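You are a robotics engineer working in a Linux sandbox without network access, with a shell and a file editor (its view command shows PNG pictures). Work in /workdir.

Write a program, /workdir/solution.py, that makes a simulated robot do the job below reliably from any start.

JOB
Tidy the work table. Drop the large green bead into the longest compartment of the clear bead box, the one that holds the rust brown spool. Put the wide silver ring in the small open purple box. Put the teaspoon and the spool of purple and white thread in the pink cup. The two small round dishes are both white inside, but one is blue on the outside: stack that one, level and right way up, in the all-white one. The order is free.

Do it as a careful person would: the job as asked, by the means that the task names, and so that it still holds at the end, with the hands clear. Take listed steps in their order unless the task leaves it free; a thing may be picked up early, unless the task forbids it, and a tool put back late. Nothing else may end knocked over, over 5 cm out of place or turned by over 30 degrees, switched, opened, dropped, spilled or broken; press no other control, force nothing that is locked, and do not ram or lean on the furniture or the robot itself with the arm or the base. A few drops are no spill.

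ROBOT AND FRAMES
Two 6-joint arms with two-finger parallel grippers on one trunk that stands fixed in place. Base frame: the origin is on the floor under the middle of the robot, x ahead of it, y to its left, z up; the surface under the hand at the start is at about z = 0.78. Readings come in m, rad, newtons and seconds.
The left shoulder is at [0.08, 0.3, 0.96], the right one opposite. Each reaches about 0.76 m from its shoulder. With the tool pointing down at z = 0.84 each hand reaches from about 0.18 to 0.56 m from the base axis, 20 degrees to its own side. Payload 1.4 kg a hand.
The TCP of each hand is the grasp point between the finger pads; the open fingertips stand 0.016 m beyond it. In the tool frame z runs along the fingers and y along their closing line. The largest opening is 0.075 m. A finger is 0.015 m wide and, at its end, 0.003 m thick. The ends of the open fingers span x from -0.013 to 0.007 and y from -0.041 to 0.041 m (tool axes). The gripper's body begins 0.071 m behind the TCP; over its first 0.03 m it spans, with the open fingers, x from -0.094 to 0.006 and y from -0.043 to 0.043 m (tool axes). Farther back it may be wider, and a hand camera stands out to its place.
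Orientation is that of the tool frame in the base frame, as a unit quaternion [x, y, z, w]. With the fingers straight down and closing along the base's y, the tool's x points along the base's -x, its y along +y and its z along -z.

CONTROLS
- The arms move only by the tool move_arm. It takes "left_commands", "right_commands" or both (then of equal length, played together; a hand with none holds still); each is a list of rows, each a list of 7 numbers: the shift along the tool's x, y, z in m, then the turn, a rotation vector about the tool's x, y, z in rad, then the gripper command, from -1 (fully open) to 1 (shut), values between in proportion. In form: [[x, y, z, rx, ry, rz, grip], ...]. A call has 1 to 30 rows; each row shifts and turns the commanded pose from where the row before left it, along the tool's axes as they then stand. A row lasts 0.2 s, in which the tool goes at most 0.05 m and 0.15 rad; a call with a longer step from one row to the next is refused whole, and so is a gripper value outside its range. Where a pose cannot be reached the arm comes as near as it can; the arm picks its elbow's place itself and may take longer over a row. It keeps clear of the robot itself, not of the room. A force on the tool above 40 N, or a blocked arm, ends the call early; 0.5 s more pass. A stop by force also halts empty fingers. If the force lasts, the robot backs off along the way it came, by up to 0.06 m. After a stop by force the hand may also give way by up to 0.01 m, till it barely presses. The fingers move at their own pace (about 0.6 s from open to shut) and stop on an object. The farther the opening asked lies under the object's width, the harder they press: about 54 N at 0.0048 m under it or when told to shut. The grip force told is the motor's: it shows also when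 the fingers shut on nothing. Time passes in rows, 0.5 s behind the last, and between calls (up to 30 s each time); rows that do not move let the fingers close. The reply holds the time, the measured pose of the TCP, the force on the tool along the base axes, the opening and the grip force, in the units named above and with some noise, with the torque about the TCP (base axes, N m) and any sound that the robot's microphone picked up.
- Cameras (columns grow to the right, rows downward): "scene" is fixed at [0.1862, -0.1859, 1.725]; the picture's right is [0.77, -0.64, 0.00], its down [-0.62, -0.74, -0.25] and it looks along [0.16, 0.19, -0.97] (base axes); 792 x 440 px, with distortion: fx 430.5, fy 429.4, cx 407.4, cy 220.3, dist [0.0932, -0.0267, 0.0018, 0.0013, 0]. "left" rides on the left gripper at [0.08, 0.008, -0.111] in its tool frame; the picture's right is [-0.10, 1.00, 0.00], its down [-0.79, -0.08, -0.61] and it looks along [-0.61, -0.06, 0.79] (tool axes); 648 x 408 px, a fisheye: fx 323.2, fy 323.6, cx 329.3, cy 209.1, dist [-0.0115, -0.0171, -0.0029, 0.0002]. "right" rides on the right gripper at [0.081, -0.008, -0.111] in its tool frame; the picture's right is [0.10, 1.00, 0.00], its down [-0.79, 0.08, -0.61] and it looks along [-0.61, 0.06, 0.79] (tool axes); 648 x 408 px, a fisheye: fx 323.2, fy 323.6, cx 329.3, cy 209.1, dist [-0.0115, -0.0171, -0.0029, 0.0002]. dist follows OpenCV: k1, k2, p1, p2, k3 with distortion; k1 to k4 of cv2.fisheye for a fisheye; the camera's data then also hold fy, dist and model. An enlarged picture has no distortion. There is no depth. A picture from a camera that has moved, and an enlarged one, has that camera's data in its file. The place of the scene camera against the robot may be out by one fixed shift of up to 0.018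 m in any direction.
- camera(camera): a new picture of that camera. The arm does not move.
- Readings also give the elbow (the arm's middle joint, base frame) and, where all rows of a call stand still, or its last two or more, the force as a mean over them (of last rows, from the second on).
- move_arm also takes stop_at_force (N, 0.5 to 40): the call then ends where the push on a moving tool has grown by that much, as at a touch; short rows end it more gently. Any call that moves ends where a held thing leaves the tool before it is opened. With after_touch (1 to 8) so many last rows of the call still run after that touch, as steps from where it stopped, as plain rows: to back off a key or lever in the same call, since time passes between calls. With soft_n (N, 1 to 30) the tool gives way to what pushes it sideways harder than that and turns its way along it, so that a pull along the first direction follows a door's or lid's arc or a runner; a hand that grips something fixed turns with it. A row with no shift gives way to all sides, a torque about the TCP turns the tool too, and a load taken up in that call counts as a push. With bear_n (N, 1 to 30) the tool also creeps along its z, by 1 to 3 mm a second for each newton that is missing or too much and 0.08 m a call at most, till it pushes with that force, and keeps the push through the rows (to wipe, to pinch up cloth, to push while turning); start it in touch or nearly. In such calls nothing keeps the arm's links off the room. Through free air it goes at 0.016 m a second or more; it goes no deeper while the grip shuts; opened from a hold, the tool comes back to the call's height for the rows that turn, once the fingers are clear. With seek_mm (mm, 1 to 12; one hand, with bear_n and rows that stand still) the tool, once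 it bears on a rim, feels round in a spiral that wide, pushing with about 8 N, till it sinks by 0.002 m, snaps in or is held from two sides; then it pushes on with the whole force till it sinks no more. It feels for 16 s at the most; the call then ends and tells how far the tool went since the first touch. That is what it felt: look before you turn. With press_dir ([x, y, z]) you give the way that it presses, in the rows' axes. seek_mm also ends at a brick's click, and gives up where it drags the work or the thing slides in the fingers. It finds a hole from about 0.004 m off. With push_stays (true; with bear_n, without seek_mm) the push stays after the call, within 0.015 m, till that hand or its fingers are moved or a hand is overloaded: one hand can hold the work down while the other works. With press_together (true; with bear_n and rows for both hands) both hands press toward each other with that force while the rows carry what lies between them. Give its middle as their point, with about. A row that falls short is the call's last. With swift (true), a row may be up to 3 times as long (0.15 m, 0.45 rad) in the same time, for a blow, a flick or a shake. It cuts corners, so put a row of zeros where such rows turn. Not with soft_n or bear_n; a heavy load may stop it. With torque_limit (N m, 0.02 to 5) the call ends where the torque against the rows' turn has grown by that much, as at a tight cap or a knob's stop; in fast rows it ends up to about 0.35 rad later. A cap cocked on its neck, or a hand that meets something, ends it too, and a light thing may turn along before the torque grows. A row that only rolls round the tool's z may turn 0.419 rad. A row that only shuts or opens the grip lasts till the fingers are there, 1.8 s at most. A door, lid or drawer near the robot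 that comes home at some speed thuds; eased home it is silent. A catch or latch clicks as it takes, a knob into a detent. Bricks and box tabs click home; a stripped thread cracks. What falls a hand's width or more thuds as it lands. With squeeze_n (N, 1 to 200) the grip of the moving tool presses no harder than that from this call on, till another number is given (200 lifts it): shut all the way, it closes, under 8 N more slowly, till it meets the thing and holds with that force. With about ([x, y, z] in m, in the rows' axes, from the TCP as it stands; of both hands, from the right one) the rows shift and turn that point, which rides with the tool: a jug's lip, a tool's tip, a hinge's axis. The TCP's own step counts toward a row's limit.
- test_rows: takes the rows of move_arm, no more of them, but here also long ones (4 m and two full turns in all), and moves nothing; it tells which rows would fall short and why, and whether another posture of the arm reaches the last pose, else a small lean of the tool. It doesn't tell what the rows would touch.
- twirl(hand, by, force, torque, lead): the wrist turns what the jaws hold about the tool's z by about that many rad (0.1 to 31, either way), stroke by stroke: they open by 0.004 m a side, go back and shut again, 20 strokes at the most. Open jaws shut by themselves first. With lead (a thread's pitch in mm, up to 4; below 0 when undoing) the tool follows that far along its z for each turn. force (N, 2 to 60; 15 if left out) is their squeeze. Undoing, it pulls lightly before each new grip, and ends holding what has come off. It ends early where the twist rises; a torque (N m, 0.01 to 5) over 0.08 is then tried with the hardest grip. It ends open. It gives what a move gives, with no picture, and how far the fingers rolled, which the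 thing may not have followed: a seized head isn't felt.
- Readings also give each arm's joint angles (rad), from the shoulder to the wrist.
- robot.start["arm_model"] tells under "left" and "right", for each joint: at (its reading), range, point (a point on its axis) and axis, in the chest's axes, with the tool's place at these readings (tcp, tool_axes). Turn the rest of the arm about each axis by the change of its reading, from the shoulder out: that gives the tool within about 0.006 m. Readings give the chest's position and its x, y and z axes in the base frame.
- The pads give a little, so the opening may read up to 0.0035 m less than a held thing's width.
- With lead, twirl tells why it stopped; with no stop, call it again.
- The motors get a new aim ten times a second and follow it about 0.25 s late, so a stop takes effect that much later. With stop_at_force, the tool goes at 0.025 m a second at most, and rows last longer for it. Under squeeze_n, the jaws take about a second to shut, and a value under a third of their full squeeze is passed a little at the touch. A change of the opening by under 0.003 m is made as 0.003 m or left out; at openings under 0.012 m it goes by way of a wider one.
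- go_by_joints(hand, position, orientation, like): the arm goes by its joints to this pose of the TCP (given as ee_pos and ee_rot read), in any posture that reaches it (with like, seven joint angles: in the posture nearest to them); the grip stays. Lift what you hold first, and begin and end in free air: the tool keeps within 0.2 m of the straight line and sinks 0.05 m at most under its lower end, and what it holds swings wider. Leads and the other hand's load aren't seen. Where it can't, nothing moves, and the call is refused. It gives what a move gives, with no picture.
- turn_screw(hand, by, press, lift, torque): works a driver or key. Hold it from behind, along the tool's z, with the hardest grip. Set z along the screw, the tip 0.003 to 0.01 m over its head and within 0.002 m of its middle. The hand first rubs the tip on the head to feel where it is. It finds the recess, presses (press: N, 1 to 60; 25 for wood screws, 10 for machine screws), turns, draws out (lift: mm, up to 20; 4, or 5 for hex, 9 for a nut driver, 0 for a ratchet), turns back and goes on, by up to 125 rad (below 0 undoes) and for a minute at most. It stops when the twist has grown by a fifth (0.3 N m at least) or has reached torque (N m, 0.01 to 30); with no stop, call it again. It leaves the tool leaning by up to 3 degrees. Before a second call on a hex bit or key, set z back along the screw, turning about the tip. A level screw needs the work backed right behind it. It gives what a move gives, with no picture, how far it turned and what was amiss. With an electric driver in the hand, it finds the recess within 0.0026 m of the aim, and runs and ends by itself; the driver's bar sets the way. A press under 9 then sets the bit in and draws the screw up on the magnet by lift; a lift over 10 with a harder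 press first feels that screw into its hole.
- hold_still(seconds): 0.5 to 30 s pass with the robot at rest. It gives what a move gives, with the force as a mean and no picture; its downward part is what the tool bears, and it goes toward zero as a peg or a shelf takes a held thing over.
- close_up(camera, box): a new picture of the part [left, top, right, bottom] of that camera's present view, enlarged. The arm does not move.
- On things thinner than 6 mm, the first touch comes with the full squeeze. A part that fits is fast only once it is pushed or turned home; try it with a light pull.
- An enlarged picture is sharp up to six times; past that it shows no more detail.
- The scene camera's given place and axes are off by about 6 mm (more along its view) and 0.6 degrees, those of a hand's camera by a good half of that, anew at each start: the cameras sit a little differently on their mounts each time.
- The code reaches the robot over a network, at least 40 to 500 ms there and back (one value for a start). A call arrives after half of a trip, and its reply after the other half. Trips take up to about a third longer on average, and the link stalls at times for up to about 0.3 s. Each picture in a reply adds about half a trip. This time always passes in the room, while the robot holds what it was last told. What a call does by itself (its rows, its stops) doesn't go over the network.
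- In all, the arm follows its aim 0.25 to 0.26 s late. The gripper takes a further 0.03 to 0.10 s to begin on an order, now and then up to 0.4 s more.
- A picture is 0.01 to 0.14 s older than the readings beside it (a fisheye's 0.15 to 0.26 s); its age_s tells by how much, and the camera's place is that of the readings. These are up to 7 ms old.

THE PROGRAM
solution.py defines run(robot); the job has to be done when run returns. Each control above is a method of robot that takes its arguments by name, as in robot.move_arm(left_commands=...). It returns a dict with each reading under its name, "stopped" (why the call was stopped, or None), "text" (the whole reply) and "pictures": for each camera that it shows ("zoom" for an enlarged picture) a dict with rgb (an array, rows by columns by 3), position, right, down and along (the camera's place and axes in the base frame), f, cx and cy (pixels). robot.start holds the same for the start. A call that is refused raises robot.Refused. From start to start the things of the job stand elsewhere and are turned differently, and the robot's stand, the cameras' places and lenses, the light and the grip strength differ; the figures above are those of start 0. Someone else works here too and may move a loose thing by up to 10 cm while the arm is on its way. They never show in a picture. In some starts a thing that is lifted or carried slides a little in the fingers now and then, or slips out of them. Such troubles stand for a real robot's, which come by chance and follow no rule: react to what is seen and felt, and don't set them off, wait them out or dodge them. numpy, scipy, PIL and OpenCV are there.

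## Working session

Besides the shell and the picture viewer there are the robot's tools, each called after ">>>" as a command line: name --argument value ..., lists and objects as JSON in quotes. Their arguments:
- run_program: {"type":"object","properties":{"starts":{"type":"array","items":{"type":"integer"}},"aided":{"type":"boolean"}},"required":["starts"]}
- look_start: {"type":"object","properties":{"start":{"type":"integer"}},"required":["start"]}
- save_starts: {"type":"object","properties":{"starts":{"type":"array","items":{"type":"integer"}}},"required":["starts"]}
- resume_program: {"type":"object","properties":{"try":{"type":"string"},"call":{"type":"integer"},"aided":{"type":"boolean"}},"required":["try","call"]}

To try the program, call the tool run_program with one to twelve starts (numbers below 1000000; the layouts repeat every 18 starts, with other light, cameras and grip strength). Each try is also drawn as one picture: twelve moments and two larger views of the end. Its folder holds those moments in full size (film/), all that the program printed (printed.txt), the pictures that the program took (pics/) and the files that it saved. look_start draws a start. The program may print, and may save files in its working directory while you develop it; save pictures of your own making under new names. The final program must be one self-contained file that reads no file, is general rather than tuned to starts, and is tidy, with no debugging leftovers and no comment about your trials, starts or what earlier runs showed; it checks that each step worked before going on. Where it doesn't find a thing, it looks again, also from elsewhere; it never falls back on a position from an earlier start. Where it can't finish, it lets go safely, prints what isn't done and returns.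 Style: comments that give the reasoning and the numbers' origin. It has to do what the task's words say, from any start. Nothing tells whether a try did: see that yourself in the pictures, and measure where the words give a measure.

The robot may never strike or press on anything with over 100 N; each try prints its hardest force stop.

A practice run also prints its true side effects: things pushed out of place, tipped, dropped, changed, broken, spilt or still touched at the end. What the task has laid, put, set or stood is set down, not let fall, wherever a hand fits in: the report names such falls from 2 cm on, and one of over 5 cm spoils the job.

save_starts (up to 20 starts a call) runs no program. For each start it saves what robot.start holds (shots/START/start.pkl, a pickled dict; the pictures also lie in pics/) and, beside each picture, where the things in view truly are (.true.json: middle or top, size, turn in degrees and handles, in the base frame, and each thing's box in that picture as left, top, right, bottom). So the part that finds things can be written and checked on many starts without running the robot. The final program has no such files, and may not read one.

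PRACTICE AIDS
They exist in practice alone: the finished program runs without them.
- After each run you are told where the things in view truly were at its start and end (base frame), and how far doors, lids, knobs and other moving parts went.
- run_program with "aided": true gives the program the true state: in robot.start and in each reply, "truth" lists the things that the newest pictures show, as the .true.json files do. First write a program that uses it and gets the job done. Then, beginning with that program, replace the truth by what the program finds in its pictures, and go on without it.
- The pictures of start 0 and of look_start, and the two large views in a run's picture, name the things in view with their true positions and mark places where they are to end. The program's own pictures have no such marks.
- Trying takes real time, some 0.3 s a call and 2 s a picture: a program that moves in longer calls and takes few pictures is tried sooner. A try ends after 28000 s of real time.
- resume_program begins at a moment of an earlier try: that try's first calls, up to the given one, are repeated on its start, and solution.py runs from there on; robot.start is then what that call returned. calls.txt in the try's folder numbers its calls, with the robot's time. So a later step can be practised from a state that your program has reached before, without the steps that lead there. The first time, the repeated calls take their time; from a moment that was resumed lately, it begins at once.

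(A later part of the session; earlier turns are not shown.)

View /tmp/s1.png

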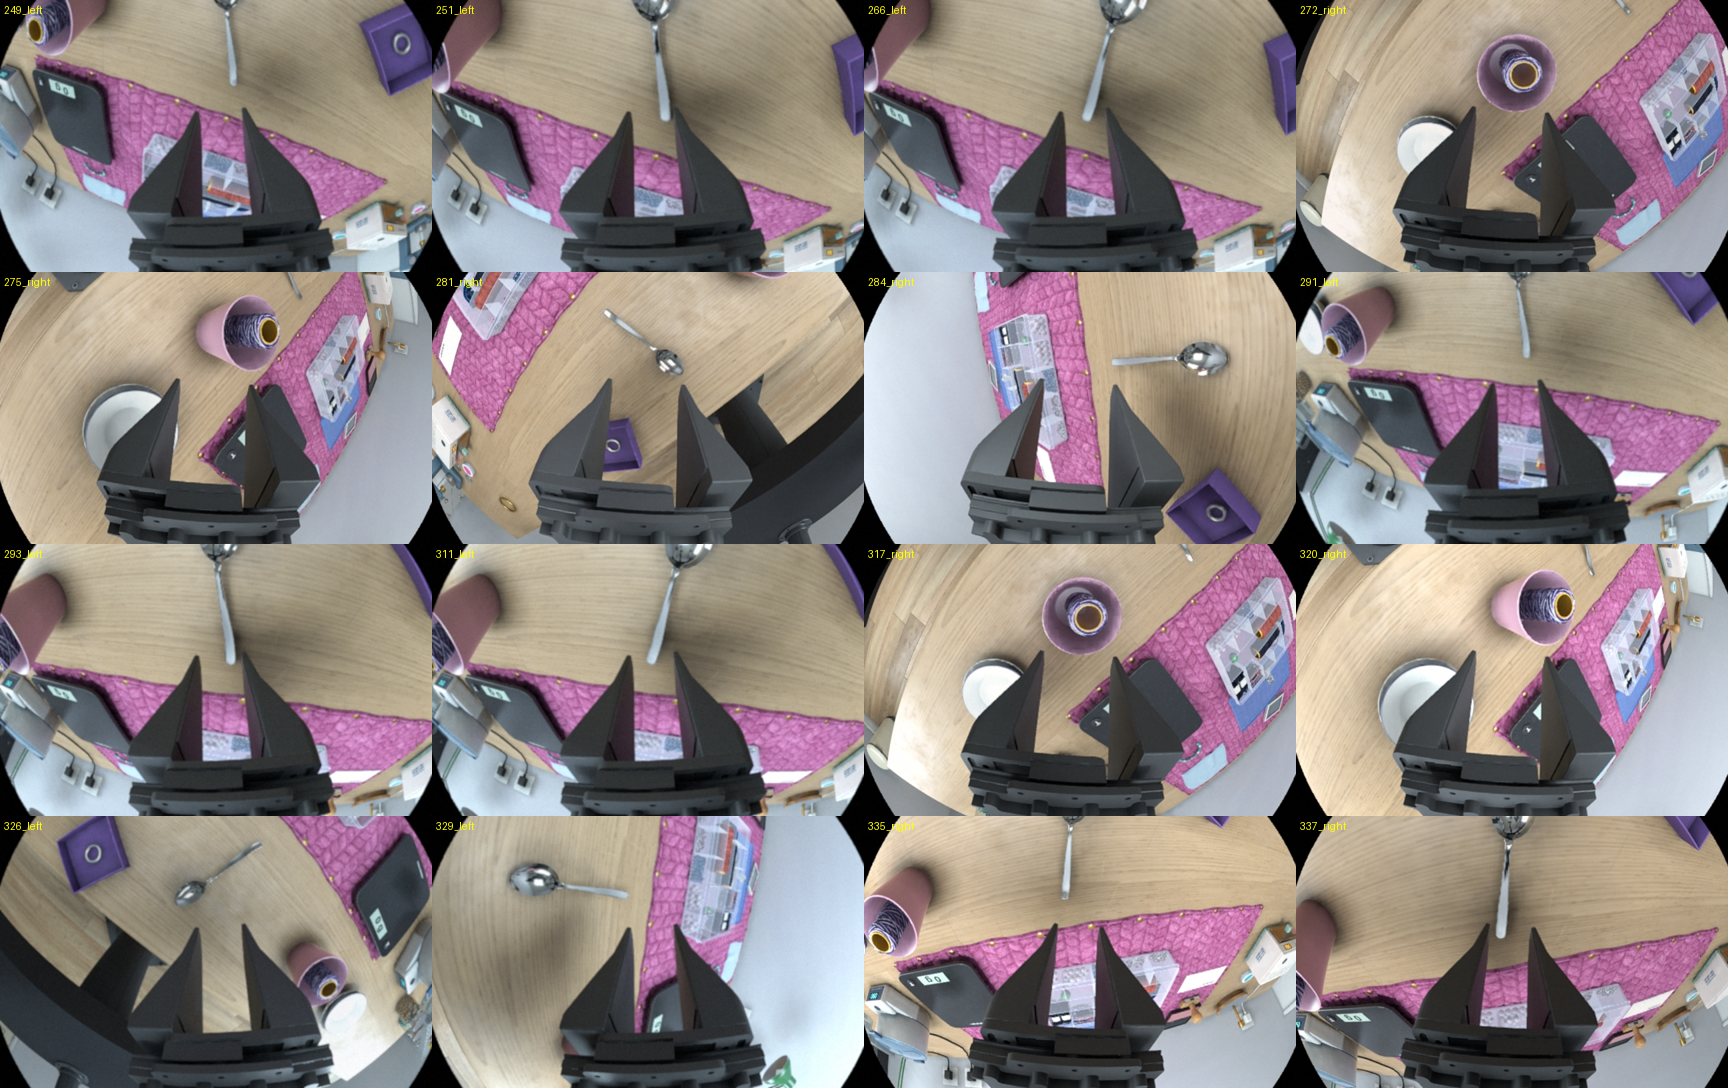

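View /tmp/s2.png

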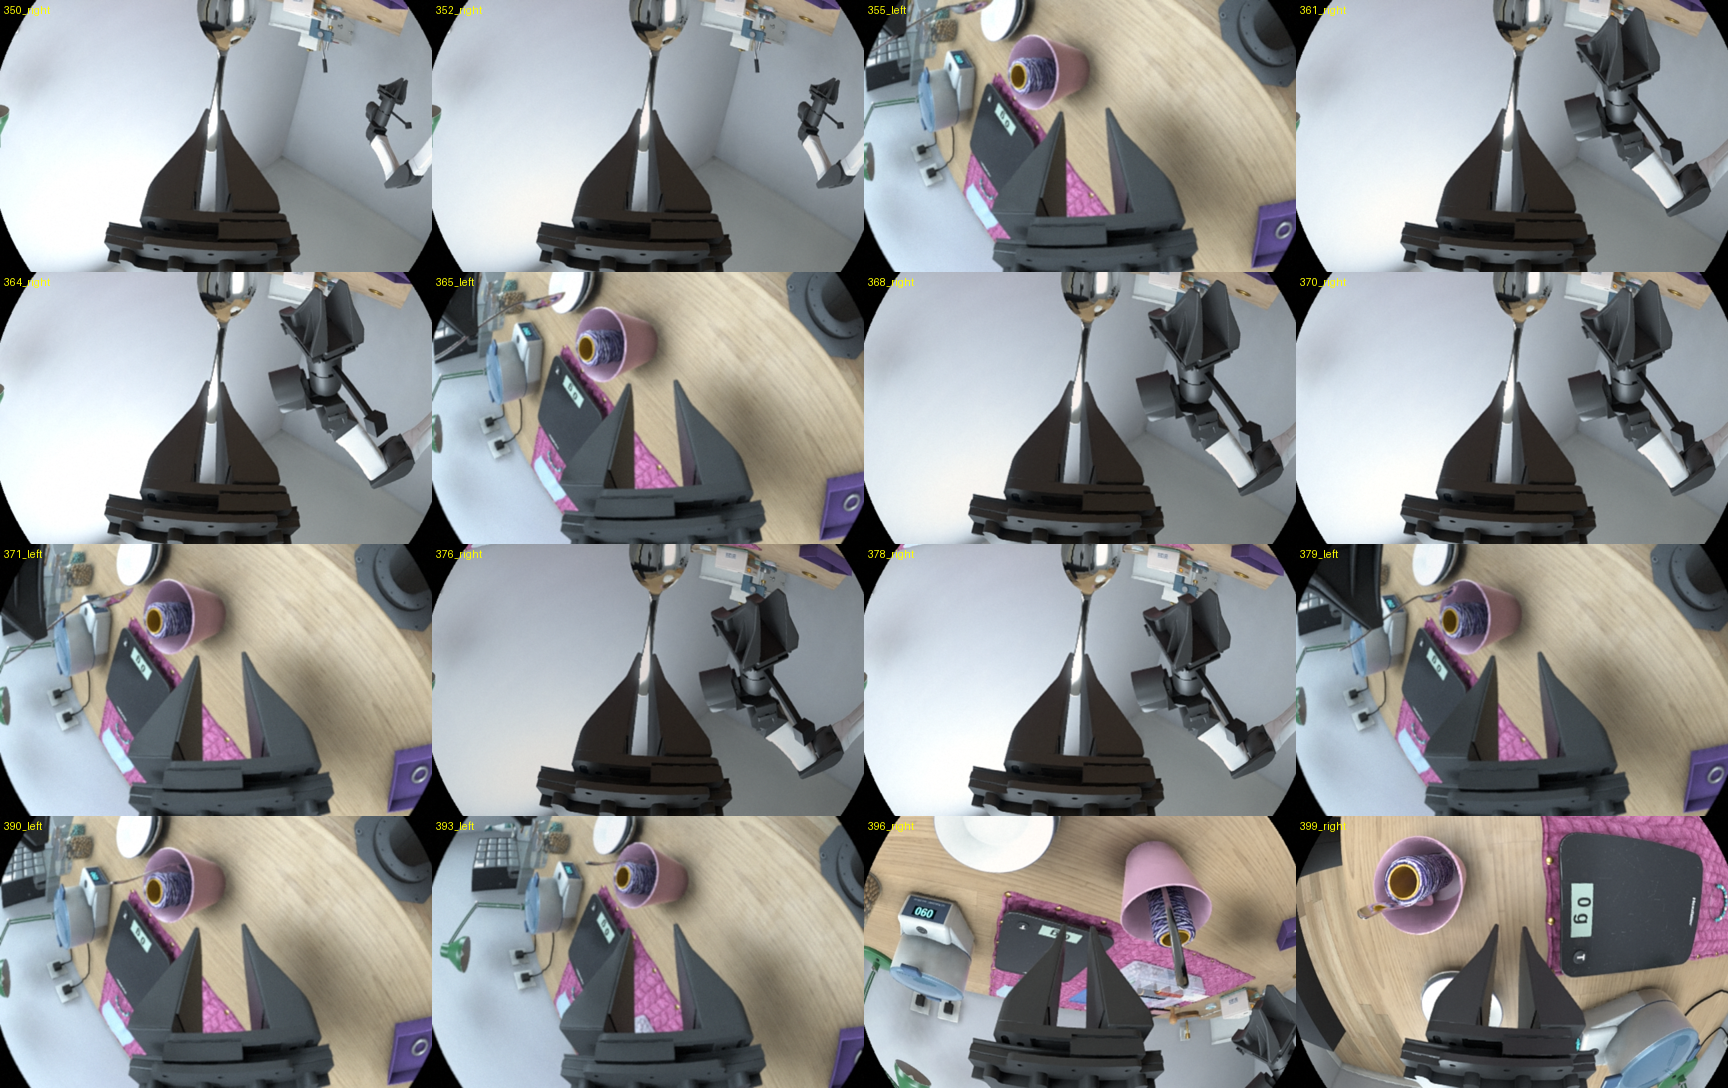

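>>> run_program --starts '[318,319,320,321,322,323]'

```text
start 318: the program ran to its end; ended at 406 s after 254 calls; force stops 0; side effects: none; picture: runs/039_start318/film.png
truly, at the start (base frame, m): large green ceramic bead middle [0.451, 0.171, 0.787], turned -69.0 degrees; long cell of the bead box top [0.61, 0.1, 0.786], turned -90.0 degrees; wide silver ring middle [0.323, 0.247, 0.783], turned -140.0 degrees; flat bracelet box middle [0.355, 0.168, 0.793], turned 62.0 degrees; bead spoon middle [0.372, 0.057, 0.787], turned -171.0 degrees; weighing cup middle [0.407, -0.092, 0.818], turned -142.0 degrees; spool of purple and white waxed thread middle [0.279, -0.033, 0.799], turned 144.0 degrees; dish for finished pieces middle [0.608, -0.185, 0.814], turned -90.0 degrees; trinket dish middle [0.369, -0.382, 0.792], turned 109.0 degrees; bead scale tare button middle [0.504, -0.24, 0.803], slid to -0.0 (shut 0.0, open 0.002); start key of the ultrasonic cleaner middle [0.533, -0.39, 0.831], slid to -0.0 (shut 0.0, open 0.002); silver flower link middle [0.561, 0.207, 0.787], turned -10.0 degrees; silver flower link middle [0.559, 0.199, 0.789], turned -114.0 degrees; silver flower link middle [0.572, 0.206, 0.788], turned -42.0 degrees; silver flower link middle [0.558, 0.185, 0.787], turned -48.0 degrees; ultrasonic cleaner middle [0.616, -0.39, 0.833], turned -90.0 degrees
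truly, at the end (base frame, m): large green ceramic bead middle [0.617, 0.042, 0.793], turned 13.0 degrees; long cell of the bead box top [0.61, 0.1, 0.786], turned -90.0 degrees; wide silver ring middle [0.355, 0.168, 0.786], turned 161.0 degrees; flat bracelet box middle [0.355, 0.168, 0.793], turned 62.0 degrees; bead spoon middle [0.394, -0.118, 0.853], turned 53.0 degrees; weighing cup middle [0.408, -0.092, 0.818], turned -142.0 degrees; spool of purple and white waxed thread middle [0.41, -0.092, 0.829], turned -118.0 degrees; dish for finished pieces middle [0.368, -0.38, 0.803], turned -49.0 degrees; trinket dish middle [0.367, -0.385, 0.792], turned 111.0 degrees; brass bangle middle [0.33, 0.7, 0.784], turned -90.0 degrees; lid middle [0.515, -0.54, 0.874], turned -90.0 degrees; lid middle [0.515, -0.635, 0.874], turned -90.0 degrees; jar of wooden beads middle [0.515, -0.54, 0.829], turned -90.0 degrees; start key of the UV lamp middle [0.565, 0.525, 0.869], slid to -0.0 (shut 0.0, open 0.002); jar of turquoise glass beads middle [0.515, -0.635, 0.829], turned -90.0 degrees; start key of the ultrasonic cleaner middle [0.533, -0.39, 0.831], slid to -0.0 (shut 0.0, open 0.002)
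truly, parts that move: bead scale tare button slides from 0 (shut) to 2 (open) mm: -0 at the start, -0 to -0 on the way, -0 at the end; start key of the ultrasonic cleaner slides from 0 (shut) to 2 (open) mm: -0 at the start, -0 to -0 on the way, -0 at the end; lid of the ultrasonic cleaner turns from 0 (shut) to 102 (open) degrees: -0 at the start, -0 to -0 on the way, -0 at the end; start key of the UV lamp slides from 0 (shut) to 2 (open) mm: -0 at the start, -0 to -0 on the way, -0 at the end; tray of the UV lamp slides from 0 (shut) to 92 (open) mm: 0 at the start, 0 to 0 on the way, 0 at the end
The bead is in the bead box.
The ring is in the purple box.
The blue dish is in the white dish.
The spool is in the cup.
The spoon is in the cup.

start 319: the program ran to its end; ended at 448 s after 270 calls; force stops 0; side effects: none; picture: runs/039_start319/film.png
truly, at the start (base frame, m): large green ceramic bead middle [0.592, 0.038, 0.787], turned 128.0 degrees; long cell of the bead box top [0.76, 0.1, 0.786], turned -90.0 degrees; wide silver ring middle [0.583, 0.325, 0.783], turned 5.0 degrees; flat bracelet box middle [0.433, 0.162, 0.793], turned 172.0 degrees; bead spoon middle [0.436, 0.055, 0.787], turned -20.0 degrees; weighing cup middle [0.494, -0.125, 0.818], turned -9.0 degrees; spool of purple and white waxed thread middle [0.399, -0.017, 0.799], turned -176.0 degrees; dish for finished pieces middle [0.758, -0.185, 0.814], turned -90.0 degrees; trinket dish middle [0.463, -0.292, 0.792], turned -112.0 degrees; bead scale tare button middle [0.654, -0.24, 0.803], slid to -0.0 (shut 0.0, open 0.002); start key of the ultrasonic cleaner middle [0.683, -0.39, 0.831], slid to -0.0 (shut 0.0, open 0.002); silver flower link middle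 [0.709, 0.199, 0.789], turned -114.0 degrees; silver flower link middle [0.722, 0.206, 0.788], turned -42.0 degrees; silver flower link middle [0.719, 0.195, 0.788], turned -70.0 degrees; lid middle [0.665, -0.54, 0.874], turned -90.0 degrees; jar of wooden beads middle [0.665, -0.54, 0.829], turned -90.0 degrees
truly, at the end (base frame, m): large green ceramic bead middle [0.756, 0.018, 0.793], turned 114.0 degrees; long cell of the bead box top [0.76, 0.1, 0.786], turned -90.0 degrees; wide silver ring middle [0.433, 0.162, 0.786], turned -119.0 degrees; flat bracelet box middle [0.433, 0.162, 0.793], turned 171.0 degrees; bead spoon middle [0.527, -0.125, 0.846], turned 142.0 degrees; weighing cup middle [0.494, -0.126, 0.818], turned -8.0 degrees; spool of purple and white waxed thread middle [0.486, -0.128, 0.829], turned 19.0 degrees; dish for finished pieces middle [0.461, -0.293, 0.803], turned -77.0 degrees; trinket dish middle [0.463, -0.292, 0.792], turned -112.0 degrees; brass bangle middle [0.48, 0.7, 0.784], turned -90.0 degrees; lid middle [0.665, -0.54, 0.874], turned -90.0 degrees; lid middle [0.665, -0.635, 0.874], turned -90.0 degrees; jar of wooden beads middle [0.665, -0.54, 0.829], turned -90.0 degrees
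truly, parts that move: bead scale tare button slides from 0 (shut) to 2 (open) mm: -0 at the start, -0 to -0 on the way, -0 at the end; start key of the ultrasonic cleaner slides from 0 (shut) to 2 (open) mm: -0 at the start, -0 to -0 on the way, -0 at the end; start key of the UV lamp slides from 0 (shut) to 2 (open) mm: -0 at the start, -0 to -0 on the way, -0 at the end; lid of the ultrasonic cleaner turns from 0 (shut) to 102 (open) degrees: -0 at the start, -0 to -0 on the way, -0 at the end; tray of the UV lamp slides from 0 (shut) to 92 (open) mm: 0 at the start, 0 to 0 on the way, 0 at the end
The bead is in the bead box.
The ring is in the purple box.
The blue dish is in the white dish.
The spool is in the cup.
The spoon is in the cup.

start 320: the program ran to its end; ended at 511 s after 272 calls; force stops 0; side effects: none; picture: runs/039_start320/film.png
truly, at the start (base frame, m): large green ceramic bead middle [0.487, 0.258, 0.787], turned 49.0 degrees; long cell of the bead box top [0.71, 0.1, 0.786], turned -90.0 degrees; wide silver ring middle [0.481, 0.342, 0.783], turned -96.0 degrees; flat bracelet box middle [0.368, 0.238, 0.793], turned -141.0 degrees; bead spoon middle [0.333, 0.055, 0.787], turned -116.0 degrees; weighing cup middle [0.504, -0.018, 0.818], turned 162.0 degrees; spool of purple and white waxed thread middle [0.342, -0.162, 0.799], turned -157.0 degrees; dish for finished pieces middle [0.708, -0.185, 0.814], turned -90.0 degrees; trinket dish middle [0.41, -0.343, 0.792], turned -133.0 degrees; bead scale tare button middle [0.604, -0.24, 0.803], slid to -0.0 (shut 0.0, open 0.002); start key of the ultrasonic cleaner middle [0.633, -0.39, 0.831], slid to -0.0 (shut 0.0, open 0.002); silver flower link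 middle [0.659, 0.199, 0.789], turned -114.0 degrees; silver flower link middle [0.658, 0.185, 0.787], turned -48.0 degrees; silver flower link middle [0.672, 0.206, 0.788], turned -42.0 degrees; silver flower link middle [0.669, 0.195, 0.788], turned -70.0 degrees; silver moon charm middle [0.663, 0.153, 0.791], turned -65.0 degrees
truly, at the end (base frame, m): large green ceramic bead middle [0.706, 0.017, 0.795], turned -105.0 degrees; long cell of the bead box top [0.71, 0.1, 0.786], turned -90.0 degrees; wide silver ring middle [0.368, 0.24, 0.786], turned -66.0 degrees; flat bracelet box middle [0.368, 0.238, 0.793], turned -141.0 degrees; bead spoon middle [0.513, -0.04, 0.854], turned 118.0 degrees; weighing cup middle [0.504, -0.018, 0.818], turned 162.0 degrees; spool of purple and white waxed thread middle [0.501, -0.012, 0.829], turned 111.0 degrees; dish for finished pieces middle [0.41, -0.345, 0.803], turned -172.0 degrees; trinket dish middle [0.411, -0.343, 0.792], turned -131.0 degrees; brass bangle middle [0.43, 0.7, 0.784], turned -90.0 degrees; lid middle [0.615, -0.54, 0.874], turned -90.0 degrees; lid middle [0.615, -0.635, 0.874], turned -90.0 degrees; jar of wooden beads middle [0.615, -0.54, 0.829], turned -90.0 degrees; jar of turquoise glass beads middle [0.615, -0.635, 0.829], turned -90.0 degrees; start key of the ultrasonic cleaner middle [0.633, -0.39, 0.831], slid to -0.0 (shut 0.0, open 0.002); start key of the UV lamp middle [0.665, 0.525, 0.869], slid to -0.0 (shut 0.0, open 0.002)
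truly, parts that move: bead scale tare button slides from 0 (shut) to 2 (open) mm: -0 at the start, -0 to -0 on the way, -0 at the end; start key of the ultrasonic cleaner slides from 0 (shut) to 2 (open) mm: -0 at the start, -0 to -0 on the way, -0 at the end; lid of the ultrasonic cleaner turns from 0 (shut) to 102 (open) degrees: -0 at the start, -0 to -0 on the way, -0 at the end; start key of the UV lamp slides from 0 (shut) to 2 (open) mm: -0 at the start, -0 to -0 on the way, -0 at the end
The bead is in the bead box.
The ring is in the purple box.
The blue dish is in the white dish.
The spool is in the cup.
The spoon is in the cup.

start 321: the program ran to its end; ended at 452 s after 272 calls; force stops 0; side effects: none; picture: runs/039_start321/film.png
truly, at the start (base frame, m): large green ceramic bead middle [0.514, 0.074, 0.787], turned -24.0 degrees; long cell of the bead box top [0.71, 0.1, 0.786], turned -90.0 degrees; wide silver ring middle [0.378, 0.309, 0.783], turned 52.0 degrees; flat bracelet box middle [0.395, 0.224, 0.793], turned 94.0 degrees; bead spoon middle [0.47, 0.104, 0.787], turned -90.0 degrees; weighing cup middle [0.386, 0.006, 0.818], turned 154.0 degrees; spool of purple and white waxed thread middle [0.423, -0.129, 0.799], turned 178.0 degrees; dish for finished pieces middle [0.708, -0.185, 0.814], turned -90.0 degrees; trinket dish middle [0.374, -0.335, 0.792], turned 14.0 degrees; bead scale tare button middle [0.604, -0.24, 0.803], slid to -0.0 (shut 0.0, open 0.002); start key of the ultrasonic cleaner middle [0.633, -0.39, 0.831], slid to -0.0 (shut 0.0, open 0.002); silver flower link middle [0.659, 0.199, 0.789], turned -114.0 degrees; silver flower link middle [0.658, 0.185, 0.787], turned -48.0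 degrees; silver flower link middle [0.672, 0.206, 0.788], turned -42.0 degrees; silver flower link middle [0.669, 0.195, 0.788], turned -70.0 degrees; lid middle [0.615, -0.54, 0.874], turned -90.0 degrees
truly, at the end (base frame, m): large green ceramic bead middle [0.712, 0.046, 0.793], turned 0.0 degrees; long cell of the bead box top [0.71, 0.1, 0.786], turned -90.0 degrees; wide silver ring middle [0.395, 0.222, 0.786], turned -127.0 degrees; flat bracelet box middle [0.395, 0.224, 0.793], turned 94.0 degrees; bead spoon middle [0.466, -0.056, 0.85], turned 137.0 degrees; weighing cup middle [0.435, -0.037, 0.818], turned 153.0 degrees; spool of purple and white waxed thread middle [0.431, -0.035, 0.829], turned 10.0 degrees; dish for finished pieces middle [0.373, -0.339, 0.803], turned -163.0 degrees; trinket dish middle [0.374, -0.335, 0.792], turned 14.0 degrees; brass bangle middle [0.43, 0.7, 0.784], turned -90.0 degrees; lid middle [0.615, -0.54, 0.874], turned -90.0 degrees; lid middle [0.615, -0.635, 0.874], turned -90.0 degrees; jar of wooden beads middle [0.615, -0.54, 0.829], turned -90.0 degrees; jar of turquoise glass beads middle [0.615, -0.635, 0.829], turned -90.0 degrees; start key of the UV lamp middle [0.665, 0.525, 0.869], slid to -0.0 (shut 0.0, open 0.002); mould of pink resin gel middle [0.605, 0.7, 0.788], turned -90.0 degrees
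truly, parts that move: bead scale tare button slides from 0 (shut) to 2 (open) mm: -0 at the start, -0 to -0 on the way, -0 at the end; start key of the ultrasonic cleaner slides from 0 (shut) to 2 (open) mm: -0 at the start, -0 to -0 on the way, -0 at the end; lid of the ultrasonic cleaner turns from 0 (shut) to 102 (open) degrees: -0 at the start, -0 to -0 on the way, -0 at the end; start key of the UV lamp slides from 0 (shut) to 2 (open) mm: -0 at the start, -0 to -0 on the way, -0 at the end
The bead is in the bead box.
The ring is in the purple box.
The blue dish is in the white dish.
The spool is in the cup.
The spoon is in the cup.

start 322: the program ran to its end; ended at 480 s after 281 calls; force stops 0; side effects: none; picture: runs/039_start322/film.png
truly, at the start (base frame, m): large green ceramic bead middle [0.383, -0.016, 0.787], turned -50.0 degrees; long cell of the bead box top [0.61, 0.05, 0.786], turned -90.0 degrees; wide silver ring middle [0.324, 0.167, 0.783], turned -6.0 degrees; flat bracelet box middle [0.244, 0.176, 0.793], turned -98.0 degrees; bead spoon middle [0.228, 0.013, 0.787], turned 84.0 degrees; weighing cup middle [0.371, -0.103, 0.818], turned 13.0 degrees; spool of purple and white waxed thread middle [0.259, -0.117, 0.799], turned 135.0 degrees; dish for finished pieces middle [0.608, -0.235, 0.814], turned -90.0 degrees; trinket dish middle [0.26, -0.262, 0.792], turned 37.0 degrees; bead scale tare button middle [0.504, -0.29, 0.803], slid to -0.0 (shut 0.0, open 0.002); bead scale middle [0.59, -0.235, 0.793], turned -90.0 degrees; start key of the UV lamp middle [0.565, 0.475, 0.869], slid to -0.0 (shut 0.0, open 0.002); silver flower link middle [0.559, 0.149, 0.789], turned -114.0 degrees; silver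 flower link middle [0.572, 0.156, 0.788], turned -42.0 degrees; silver flower link middle [0.558, 0.135, 0.787], turned -48.0 degrees; silver flower link middle [0.569, 0.145, 0.788], turned -70.0 degrees
truly, at the end (base frame, m): large green ceramic bead middle [0.617, -0.012, 0.793], turned -85.0 degrees; long cell of the bead box top [0.61, 0.05, 0.786], turned -90.0 degrees; wide silver ring middle [0.243, 0.179, 0.786], turned -6.0 degrees; flat bracelet box middle [0.244, 0.176, 0.793], turned -98.0 degrees; bead spoon middle [0.402, -0.122, 0.85], turned 139.0 degrees; weighing cup middle [0.371, -0.103, 0.818], turned 13.0 degrees; spool of purple and white waxed thread middle [0.363, -0.101, 0.829], turned 143.0 degrees; dish for finished pieces middle [0.259, -0.264, 0.803], turned 22.0 degrees; trinket dish middle [0.26, -0.262, 0.792], turned 36.0 degrees; lid middle [0.515, -0.59, 0.874], turned -90.0 degrees; jar of wooden beads middle [0.515, -0.59, 0.829], turned -90.0 degrees; start key of the ultrasonic cleaner middle [0.533, -0.44, 0.831], slid to -0.0 (shut 0.0, open 0.002); lid middle [0.515, -0.685, 0.874], turned -90.0 degrees; start key of the UV lamp middle [0.565, 0.475, 0.869], slid to -0.0 (shut 0.0, open 0.002); mould of pink resin gel middle [0.505, 0.65, 0.788], turned -90.0 degrees; jar of turquoise glass beads middle [0.515, -0.685, 0.829], turned -90.0 degrees
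truly, parts that move: bead scale tare button slides from 0 (shut) to 2 (open) mm: -0 at the start, -0 to -0 on the way, -0 at the end; start key of the UV lamp slides from 0 (shut) to 2 (open) mm: -0 at the start, -0 to -0 on the way, -0 at the end; lid of the ultrasonic cleaner turns from 0 (shut) to 102 (open) degrees: -0 at the start, -0 to -0 on the way, -0 at the end; start key of the ultrasonic cleaner slides from 0 (shut) to 2 (open) mm: -0 at the start, -0 to -0 on the way, -0 at the end; tray of the UV lamp slides from 0 (shut) to 92 (open) mm: 0 at the start, 0 to 0 on the way, 0 at the end
Setback with the blue dish: the blue dish is not where it was.
The bead is in the bead box.
The ring is in the purple box.
The blue dish is in the white dish.
The spool is in the cup.
The spoon is in the cup.

start 323: the program ran to its end; ended at 687 s after 381 calls; force stops 0; side effects: none; picture: runs/039_start323/film.png
truly, at the start (base frame, m): large green ceramic bead middle [0.557, 0.214, 0.787], turned 175.0 degrees; long cell of the bead box top [0.76, 0.1, 0.786], turned -90.0 degrees; wide silver ring middle [0.508, 0.235, 0.783], turned 111.0 degrees; flat bracelet box middle [0.405, 0.16, 0.793], turned 103.0 degrees; bead spoon middle [0.419, 0.067, 0.787], turned 180.0 degrees; weighing cup middle [0.461, -0.023, 0.818], turned -165.0 degrees; spool of purple and white waxed thread middle [0.459, -0.134, 0.799], turned 87.0 degrees; dish for finished pieces middle [0.758, -0.185, 0.814], turned -90.0 degrees; trinket dish middle [0.474, -0.33, 0.792], turned 62.0 degrees; bead scale tare button middle [0.654, -0.24, 0.803], slid to -0.0 (shut 0.0, open 0.002); start key of the ultrasonic cleaner middle [0.683, -0.39, 0.831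], slid to -0.0 (shut 0.0, open 0.002); silver flower link middle [0.709, 0.199, 0.789], turned -114.0 degrees; silver flower link middle [0.708, 0.185, 0.787], turned -48.0 degrees; silver flower link middle [0.722, 0.206, 0.788], turned -42.0 degrees; silver flower link middle [0.719, 0.195, 0.788], turned -70.0 degrees; lid middle [0.665, -0.54, 0.874], turned -90.0 degrees
truly, at the end (base frame, m): large green ceramic bead middle [0.748, 0.086, 0.795], turned -78.0 degrees; long cell of the bead box top [0.76, 0.1, 0.786], turned -90.0 degrees; wide silver ring middle [0.405, 0.162, 0.786], turned 141.0 degrees; flat bracelet box middle [0.405, 0.16, 0.793], turned 103.0 degrees; bead spoon middle [0.491, -0.043, 0.85], turned 139.0 degrees; weighing cup middle [0.461, -0.023, 0.818], turned -165.0 degrees; spool of purple and white waxed thread middle [0.454, -0.018, 0.829], turned 153.0 degrees; dish for finished pieces middle [0.476, -0.333, 0.803], turned -140.0 degrees; trinket dish middle [0.472, -0.329, 0.792], turned 64.0 degrees; brass bangle middle [0.48, 0.7, 0.784], turned -90.0 degrees; lid middle [0.665, -0.54, 0.874], turned -90.0 degrees; lid middle [0.665, -0.635, 0.874], turned -90.0 degrees; jar of wooden beads middle [0.665, -0.54, 0.829], turned -90.0 degrees
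truly, parts that move: bead scale tare button slides from 0 (shut) to 2 (open) mm: -0 at the start, -0 to -0 on the way, -0 at the end; start key of the ultrasonic cleaner slides from 0 (shut) to 2 (open) mm: -0 at the start, -0 to -0 on the way, -0 at the end; lid of the ultrasonic cleaner turns from 0 (shut) to 102 (open) degrees: -0 at the start, -0 to -0 on the way, -0 at the end; start key of the UV lamp slides from 0 (shut) to 2 (open) mm: -0 at the start, -0 to -0 on the way, -0 at the end
Setback with the bead: it is not seen to rest in the bead box.
Not done: the bead in the bead box; it is nowhere to be seen.
The ring is in the purple box.
The blue dish is in the white dish.
The spool is in the cup.
The spoon is in the cup.
```

```bash
cd /workdir; grep -n "^CASE_HALF\|^CELL\|CELL_Y,\|CASE_HALF," solution.py | head; sed -n 780,828p solution.py; ls runs/039_start323/pics/*.png | xargs -n1 basename | tr '\n' ' '
```

```text
792:CASE_HALF, CASE_HEIGHT, CELL_Y, CELL_HALF = np.array([0.121, 0.086]), 0.038, -0.0215, 0.020
793:RUST_MIDDLE = np.array([-0.044, CELL_Y, 0.033])
820:                                                 block_edges([0, 0, CASE_HEIGHT], [*CASE_HALF, 0])])],
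822:                      blocks(([*-CASE_HALF, 0], [CASE_HALF[0], CELL_Y - CELL_HALF, CASE_HEIGHT]),
823:                             ([-CASE_HALF[0], CELL_Y + CELL_HALF, 0], [*CASE_HALF, CASE_HEIGHT]),
824:                             ([*-CASE_HALF, 0], [0, 0, CASE_HEIGHT]), ([*-CASE_HALF, 0], [*CASE_HALF, 0.002]),
825:                             ([CASE_HALF[0] - 0.005, -CASE_HALF[1], 0], [*CASE_HALF, CASE_HEIGHT])), 2 * np.pi),
1617:        return bench.things[self.goal].at(np.array([0.06, CELL_Y, 0.01]))
1623:        floor = case.at(np.array([0, CELL_Y, 0.002]))
DISH_WALL = lathed([(0.0, 0.003), (0.032, 0.003), (0.0535, 0.0225)], 0.005)
CUP_FLOOR, CUP_HEIGHT, CUP_INSIDE = 0.004, 0.075, (0.0255, 0.039)    # inside radius at floor and rim
CUP_HULL = circles((0.028, 0.0), (0.0415, CUP_HEIGHT))
SPOOL_RADIUS, SPOOL_HALF = 0.019, 0.0455
BOX_FLOOR = 0.003
# The teaspoon's handle as (x, height, half width), and its bowl.
HANDLE = np.array([[-0.070, 0.002, 0.004], [-0.052, 0.002, 0.0047], [-0.010, 0.009, 0.0035], [0.025, 0.0125, 0.0025]])
HANDLE_PARTS = [np.array([[x, side * half, z + up] for x, z, half in HANDLE[k:k + 2]
                          for side in (-1, 1) for up in (-0.001, 0.001)]) for k in range(3)]
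BOWL = np.concatenate([circle(1, 0) * [0.023, 0.0145, 0] + [0.047, 0, 0.012],
                       circle(1, 0, 12) * [0.012, 0.0075, 0] + [0.047, 0, 0.003]])
# The bead box: the long compartment runs along x; its spool lies toward -x.
CASE_HALF, CASE_HEIGHT, CELL_Y, CELL_HALF = np.array([0.121, 0.086]), 0.038, -0.0215, 0.020
RUST_MIDDLE = np.array([-0.044, CELL_Y, 0.033])

SHAPES = {
    "bead": Shape({"green": [circles((0.0055, 0.0), (0.0085, 0.004), (0.0085, 0.010), (0.0055, 0.014))]},
                  lathed([(0.0, 0.007), (0.002, 0.007)], 0.014)),
    "ring": Shape({"silver": [circles((0.0145, 0.003), (0.013, 0.006))]},
                  lathed([(0.0115, 0.0029), (0.0115, 0.0031)], 0.006), hole=circle(0.009, 0.005)),
    "purple box": Shape({"purple": [block_edges([0, 0, 0.013], [0.043, 0.043, 0.013])]},
                        blocks(([-0.043, -0.043, 0], [0.043, 0.043, BOX_FLOOR]),
                               *[([-0.043, y, 0], [0.043, y + 0.003, 0.026]) for y in (-0.043, 0.04)],
                               *[([x, -0.043, 0], [x + 0.003, 0.043, 0.026]) for x in (-0.043, 0.04)]), np.pi / 2),
    "cup": Shape({"pink": [CUP_HULL]}, lathed([(0.0, 0.0025), (0.027, 0.0025), (0.0405, 0.0735)], 0.003)),
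    "fallen cup": Shape({"pink": [(CUP_HULL - CUP_HEIGHT / 2 * UP) @ turn([0, rad(-80), 0]) + 0.034 * UP]},
                        None, 2 * np.pi),
    "spool": Shape({"spool": [circles((0.012, -SPOOL_HALF), *[(0.0185, x) for x in np.linspace(-0.039, 0.039, 4)],
                                      (0.012, SPOOL_HALF))[:, [2, 0, 1]] + SPOOL_RADIUS * UP]},
                   lambda p: lathed([(0.013, -0.04), (0.013, 0.04)], 0.012, (1, 2, 0))(p - SPOOL_RADIUS * UP), np.pi),
    # What shows of the spool and the spoon once they stand in the cup.
    "spool's top": Shape({"yellow": [circle(0.013, 0.0)]}, None),
    "spoon's handle": Shape({"silver": HANDLE_PARTS[:2]}, None),
    "spoon": Shape({"silver": [BOWL, *HANDLE_PARTS]},
                   blocks(([-0.07, -0.005, 0], [-0.02, 0.005, 0.008]), ([-0.02, -0.004, 0.005], [0.025, 0.004, 0.014]),
                          ([0.025, -0.0145, 0], [0.07, 0.0145, 0.014])), 2 * np.pi),
    "white dish": Shape({"white": [DISH_HULL]}, DISH_WALL),
    "blue dish": Shape({"white": [circle(DISH_RADIUS, DISH_HEIGHT)]}, DISH_WALL, unseen=[circle(0.033, 0.0)]),
    "dish's outside": Shape({"navy": [DISH_HULL]}, None, hole=circle(DISH_RADIUS, DISH_HEIGHT)),
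    "bead box": Shape({"clear": [np.concatenate([block_edges([0, 0, 0], [*CASE_HALF - 0.004, 0]),
                                                 block_edges([0, 0, CASE_HEIGHT], [*CASE_HALF, 0])])],
                       "rust": [block_edges(RUST_MIDDLE, [0.042, 0.015, 0.002])]},
                      blocks(([*-CASE_HALF, 0], [CASE_HALF[0], CELL_Y - CELL_HALF, CASE_HEIGHT]),
                             ([-CASE_HALF[0], CELL_Y + CELL_HALF, 0], [*CASE_HALF, CASE_HEIGHT]),
                             ([*-CASE_HALF, 0], [0, 0, CASE_HEIGHT]), ([*-CASE_HALF, 0], [*CASE_HALF, 0.002]),
                             ([CASE_HALF[0] - 0.005, -CASE_HALF[1], 0], [*CASE_HALF, CASE_HEIGHT])), 2 * np.pi),
}


000_left.png 000_right.png 000_scene.png 004_left.png 007_left.png 010_left.png 012_left.png 015_left.png 017_left.png 020_left.png 022_left.png 025_left.png 027_left.png 030_left.png 034_right.png 036_right.png 039_right.png 041_right.png 044_right.png 046_right.png 049_right.png 051_right.png 054_right.png 056_right.png 059_right.png 065_left.png 069_left.png 080_left.png 082_left.png 090_left.png 093_left.png 102_left.png 106_right.png 110_left.png 119_left.png 123_left.png 126_left.png 129_left.png 133_left.png 136_left.png 139_left.png 143_left.png 148_right.png 151_right.png 155_right.png 158_right.png 161_right.png 165_left.png 168_left.png 171_right.png 181_left.png 183_left.png 196_left.png 201_left.png 212_left.png 215_left.png 222_right.png 225_right.png 235_right.png 238_right.png 249_right.png 252_right.png 259_right.png 263_right.png 272_right.png 274_right.png 277_left.png 282_right.png 284_right.png 285_left.png 295_right.png 298_left.png 307_left.png 310_left.png 318_left.png 321_left.png 324_right.png 330_left.png 332_left.png 333_right.png 339_left.png 341_left.png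 342_right.png 347_left.png 349_left.png 350_right.png 363_right.png 371_left.png 374_left.png 377_left.png 380_left.png 383_left.png 387_left.png 390_left.png 393_left.png 398_right.png 401_right.png 404_right.png 407_right.png 411_right.png 414_left.png 417_left.png 420_right.png 
```

View /workdir/runs/039_start323/film.png

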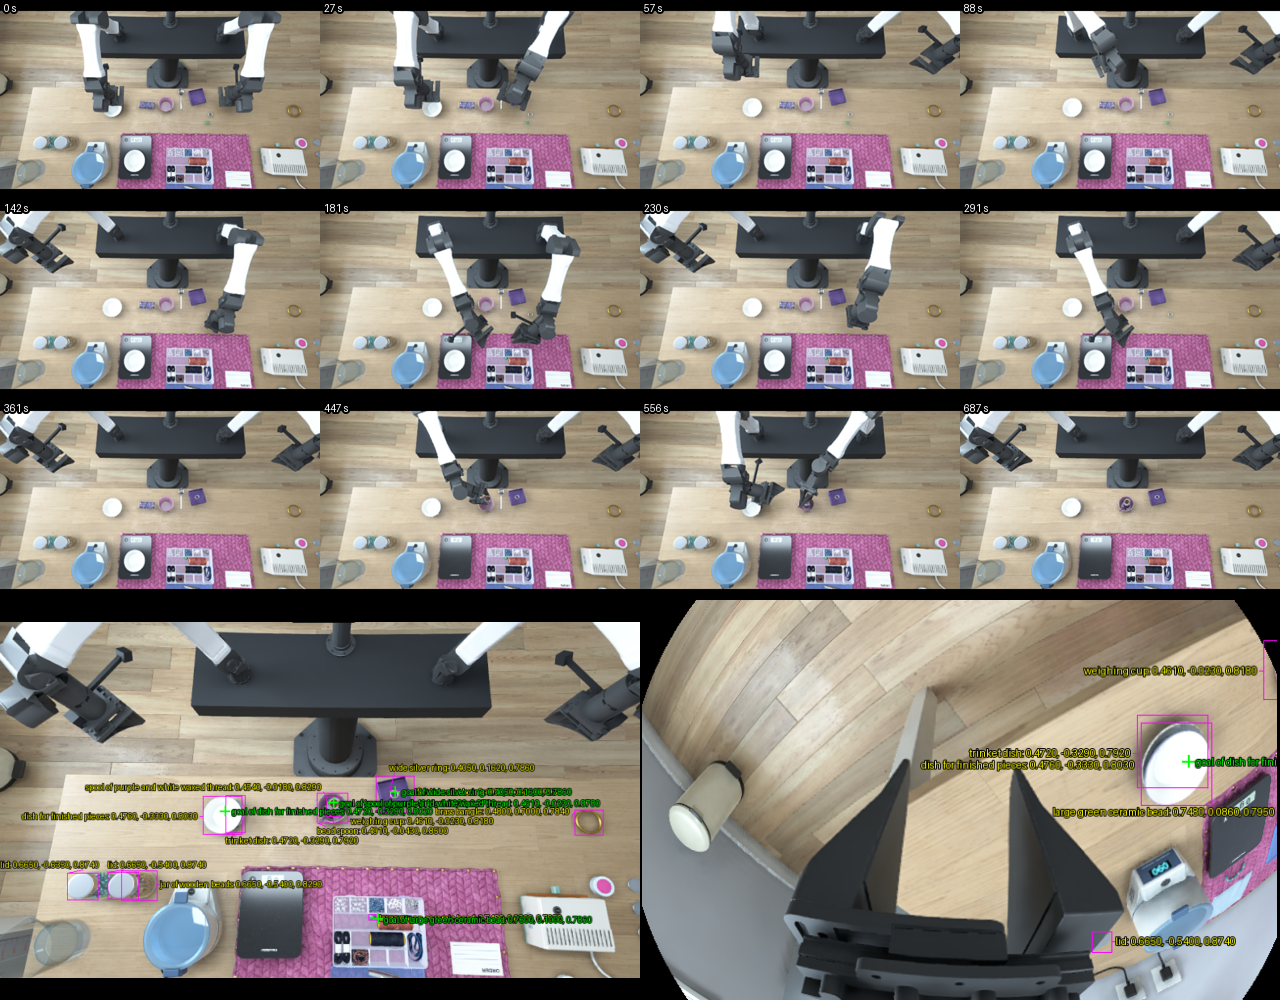

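View /workdir/runs/039_start321/film.png

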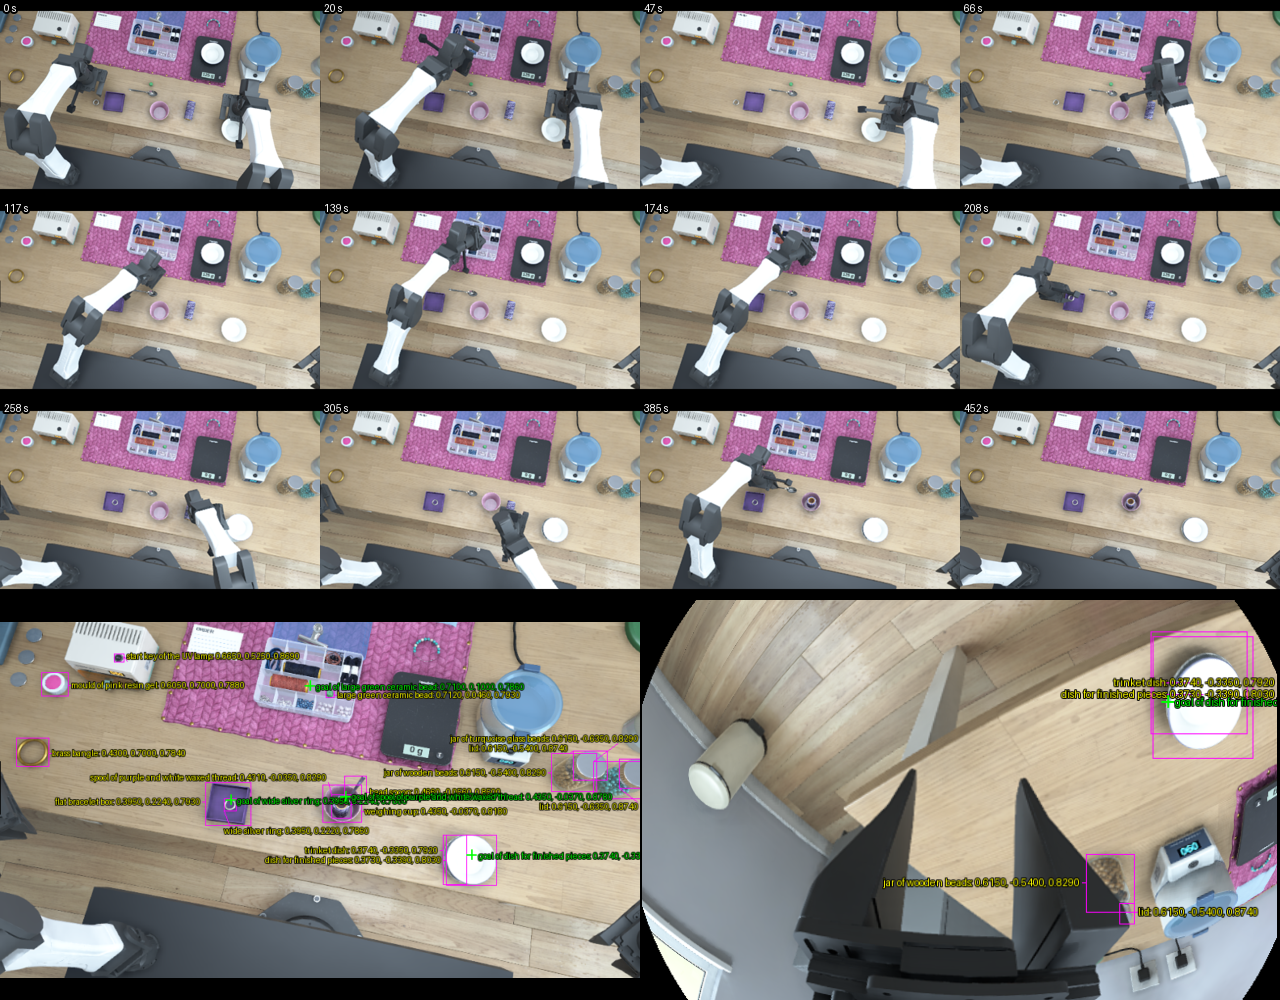

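```bash
cd /workdir && cat > sheet.py <<'E'
import sys
from PIL import Image, ImageDraw
def sheet(d,names,out,W=432,H=272,cols=4):
    n=len(names); rows=(n+cols-1)//cols
    S=Image.new('RGB',(cols*W,rows*H))
    for i,nm in enumerate(names):
        im=Image.open(f'runs/{d}/pics/{nm}.png').convert('RGB').resize((W,H))
        ImageDraw.Draw(im).text((4,4),nm,fill=(255,255,0))
        S.paste(im,((i%cols)*W,(i//cols)*H))
    S.save(out)
if __name__=='__main__':
    big=len(sys.argv)-3<=6
    sheet(sys.argv[1],sys.argv[3:],sys.argv[2],*((648,408,3) if big else (432,272,4)))
E
python3 sheet.py 039_start323 /tmp/s1.png 093_left 102_left 106_right 110_left 165_left 171_right; ls; cat build.sh; ls dev src
```

```text
__pycache__
after_wrap.py
bb_test.py
before_wrap.py
build.sh
calfit.py
clean_032.py
clean_037.py
common.py
dev
e1.py
e2.py
ed.py
fric.py
fric2.py
hold2.py
hold3.py
hold4.py
hold_test.py
jl.py
lg.py
mem.py
mont.py
off.py
pics
plan_test.py
pnp.py
reach_test.py
reg.py
runs
self1.py
self2.py
sheet.py
shots
show.py
slides.py
solution.py
src
src_bak_018
src_bak_025
src_bak_028
src_bak_031
src_bak_032
src_bak_036
src_bak_037
src_v1
src_v2
start0
t1.py
t10.py
t11.py
t12.py
t13.py
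t14.py
t15.py
t16.py
t17.py
t18.py
t19.py
t2.py
t20.py
t21.py
t22.py
t23.py
t24.py
t25.py
t26.py
t27.py
t28.py
t3.py
t30.py
t31.py
t32.py
t33.py
t34.py
t35.py
t36.py
t37.py
t38.py
t39.py
t4.py
t40.py
t41.py
t42.py
t43.py
t44.py
t45.py
t46.py
t47.py
t48.py
t48a.txt
t48b.txt
t49.py
t5.py
t6.py
t7.py
t8.py
t9.py
t_box.py
t_dish.py
tv.sh
unused.py
v
wrap_ed.py
#!/bin/bash
# usage: build.sh [dev tail]   -> solution.py
cd /workdir
cat src/a_base.py src/b_view.py $(ls src/[c-j]_*.py 2>/dev/null) > solution.py
if [ -n "$1" ]; then cat dev/log.py "$@" >> solution.py; fi
python3 -m py_compile solution.py && wc -l solution.py
dev:
dropdish.py
full.py
log.py
m1.py
m2.py
settle.py
survey.py

src:
a_base.py
b_view.py
c_things.py
d_bench.py
e_jobs.py
f_work.py
k0.py
```

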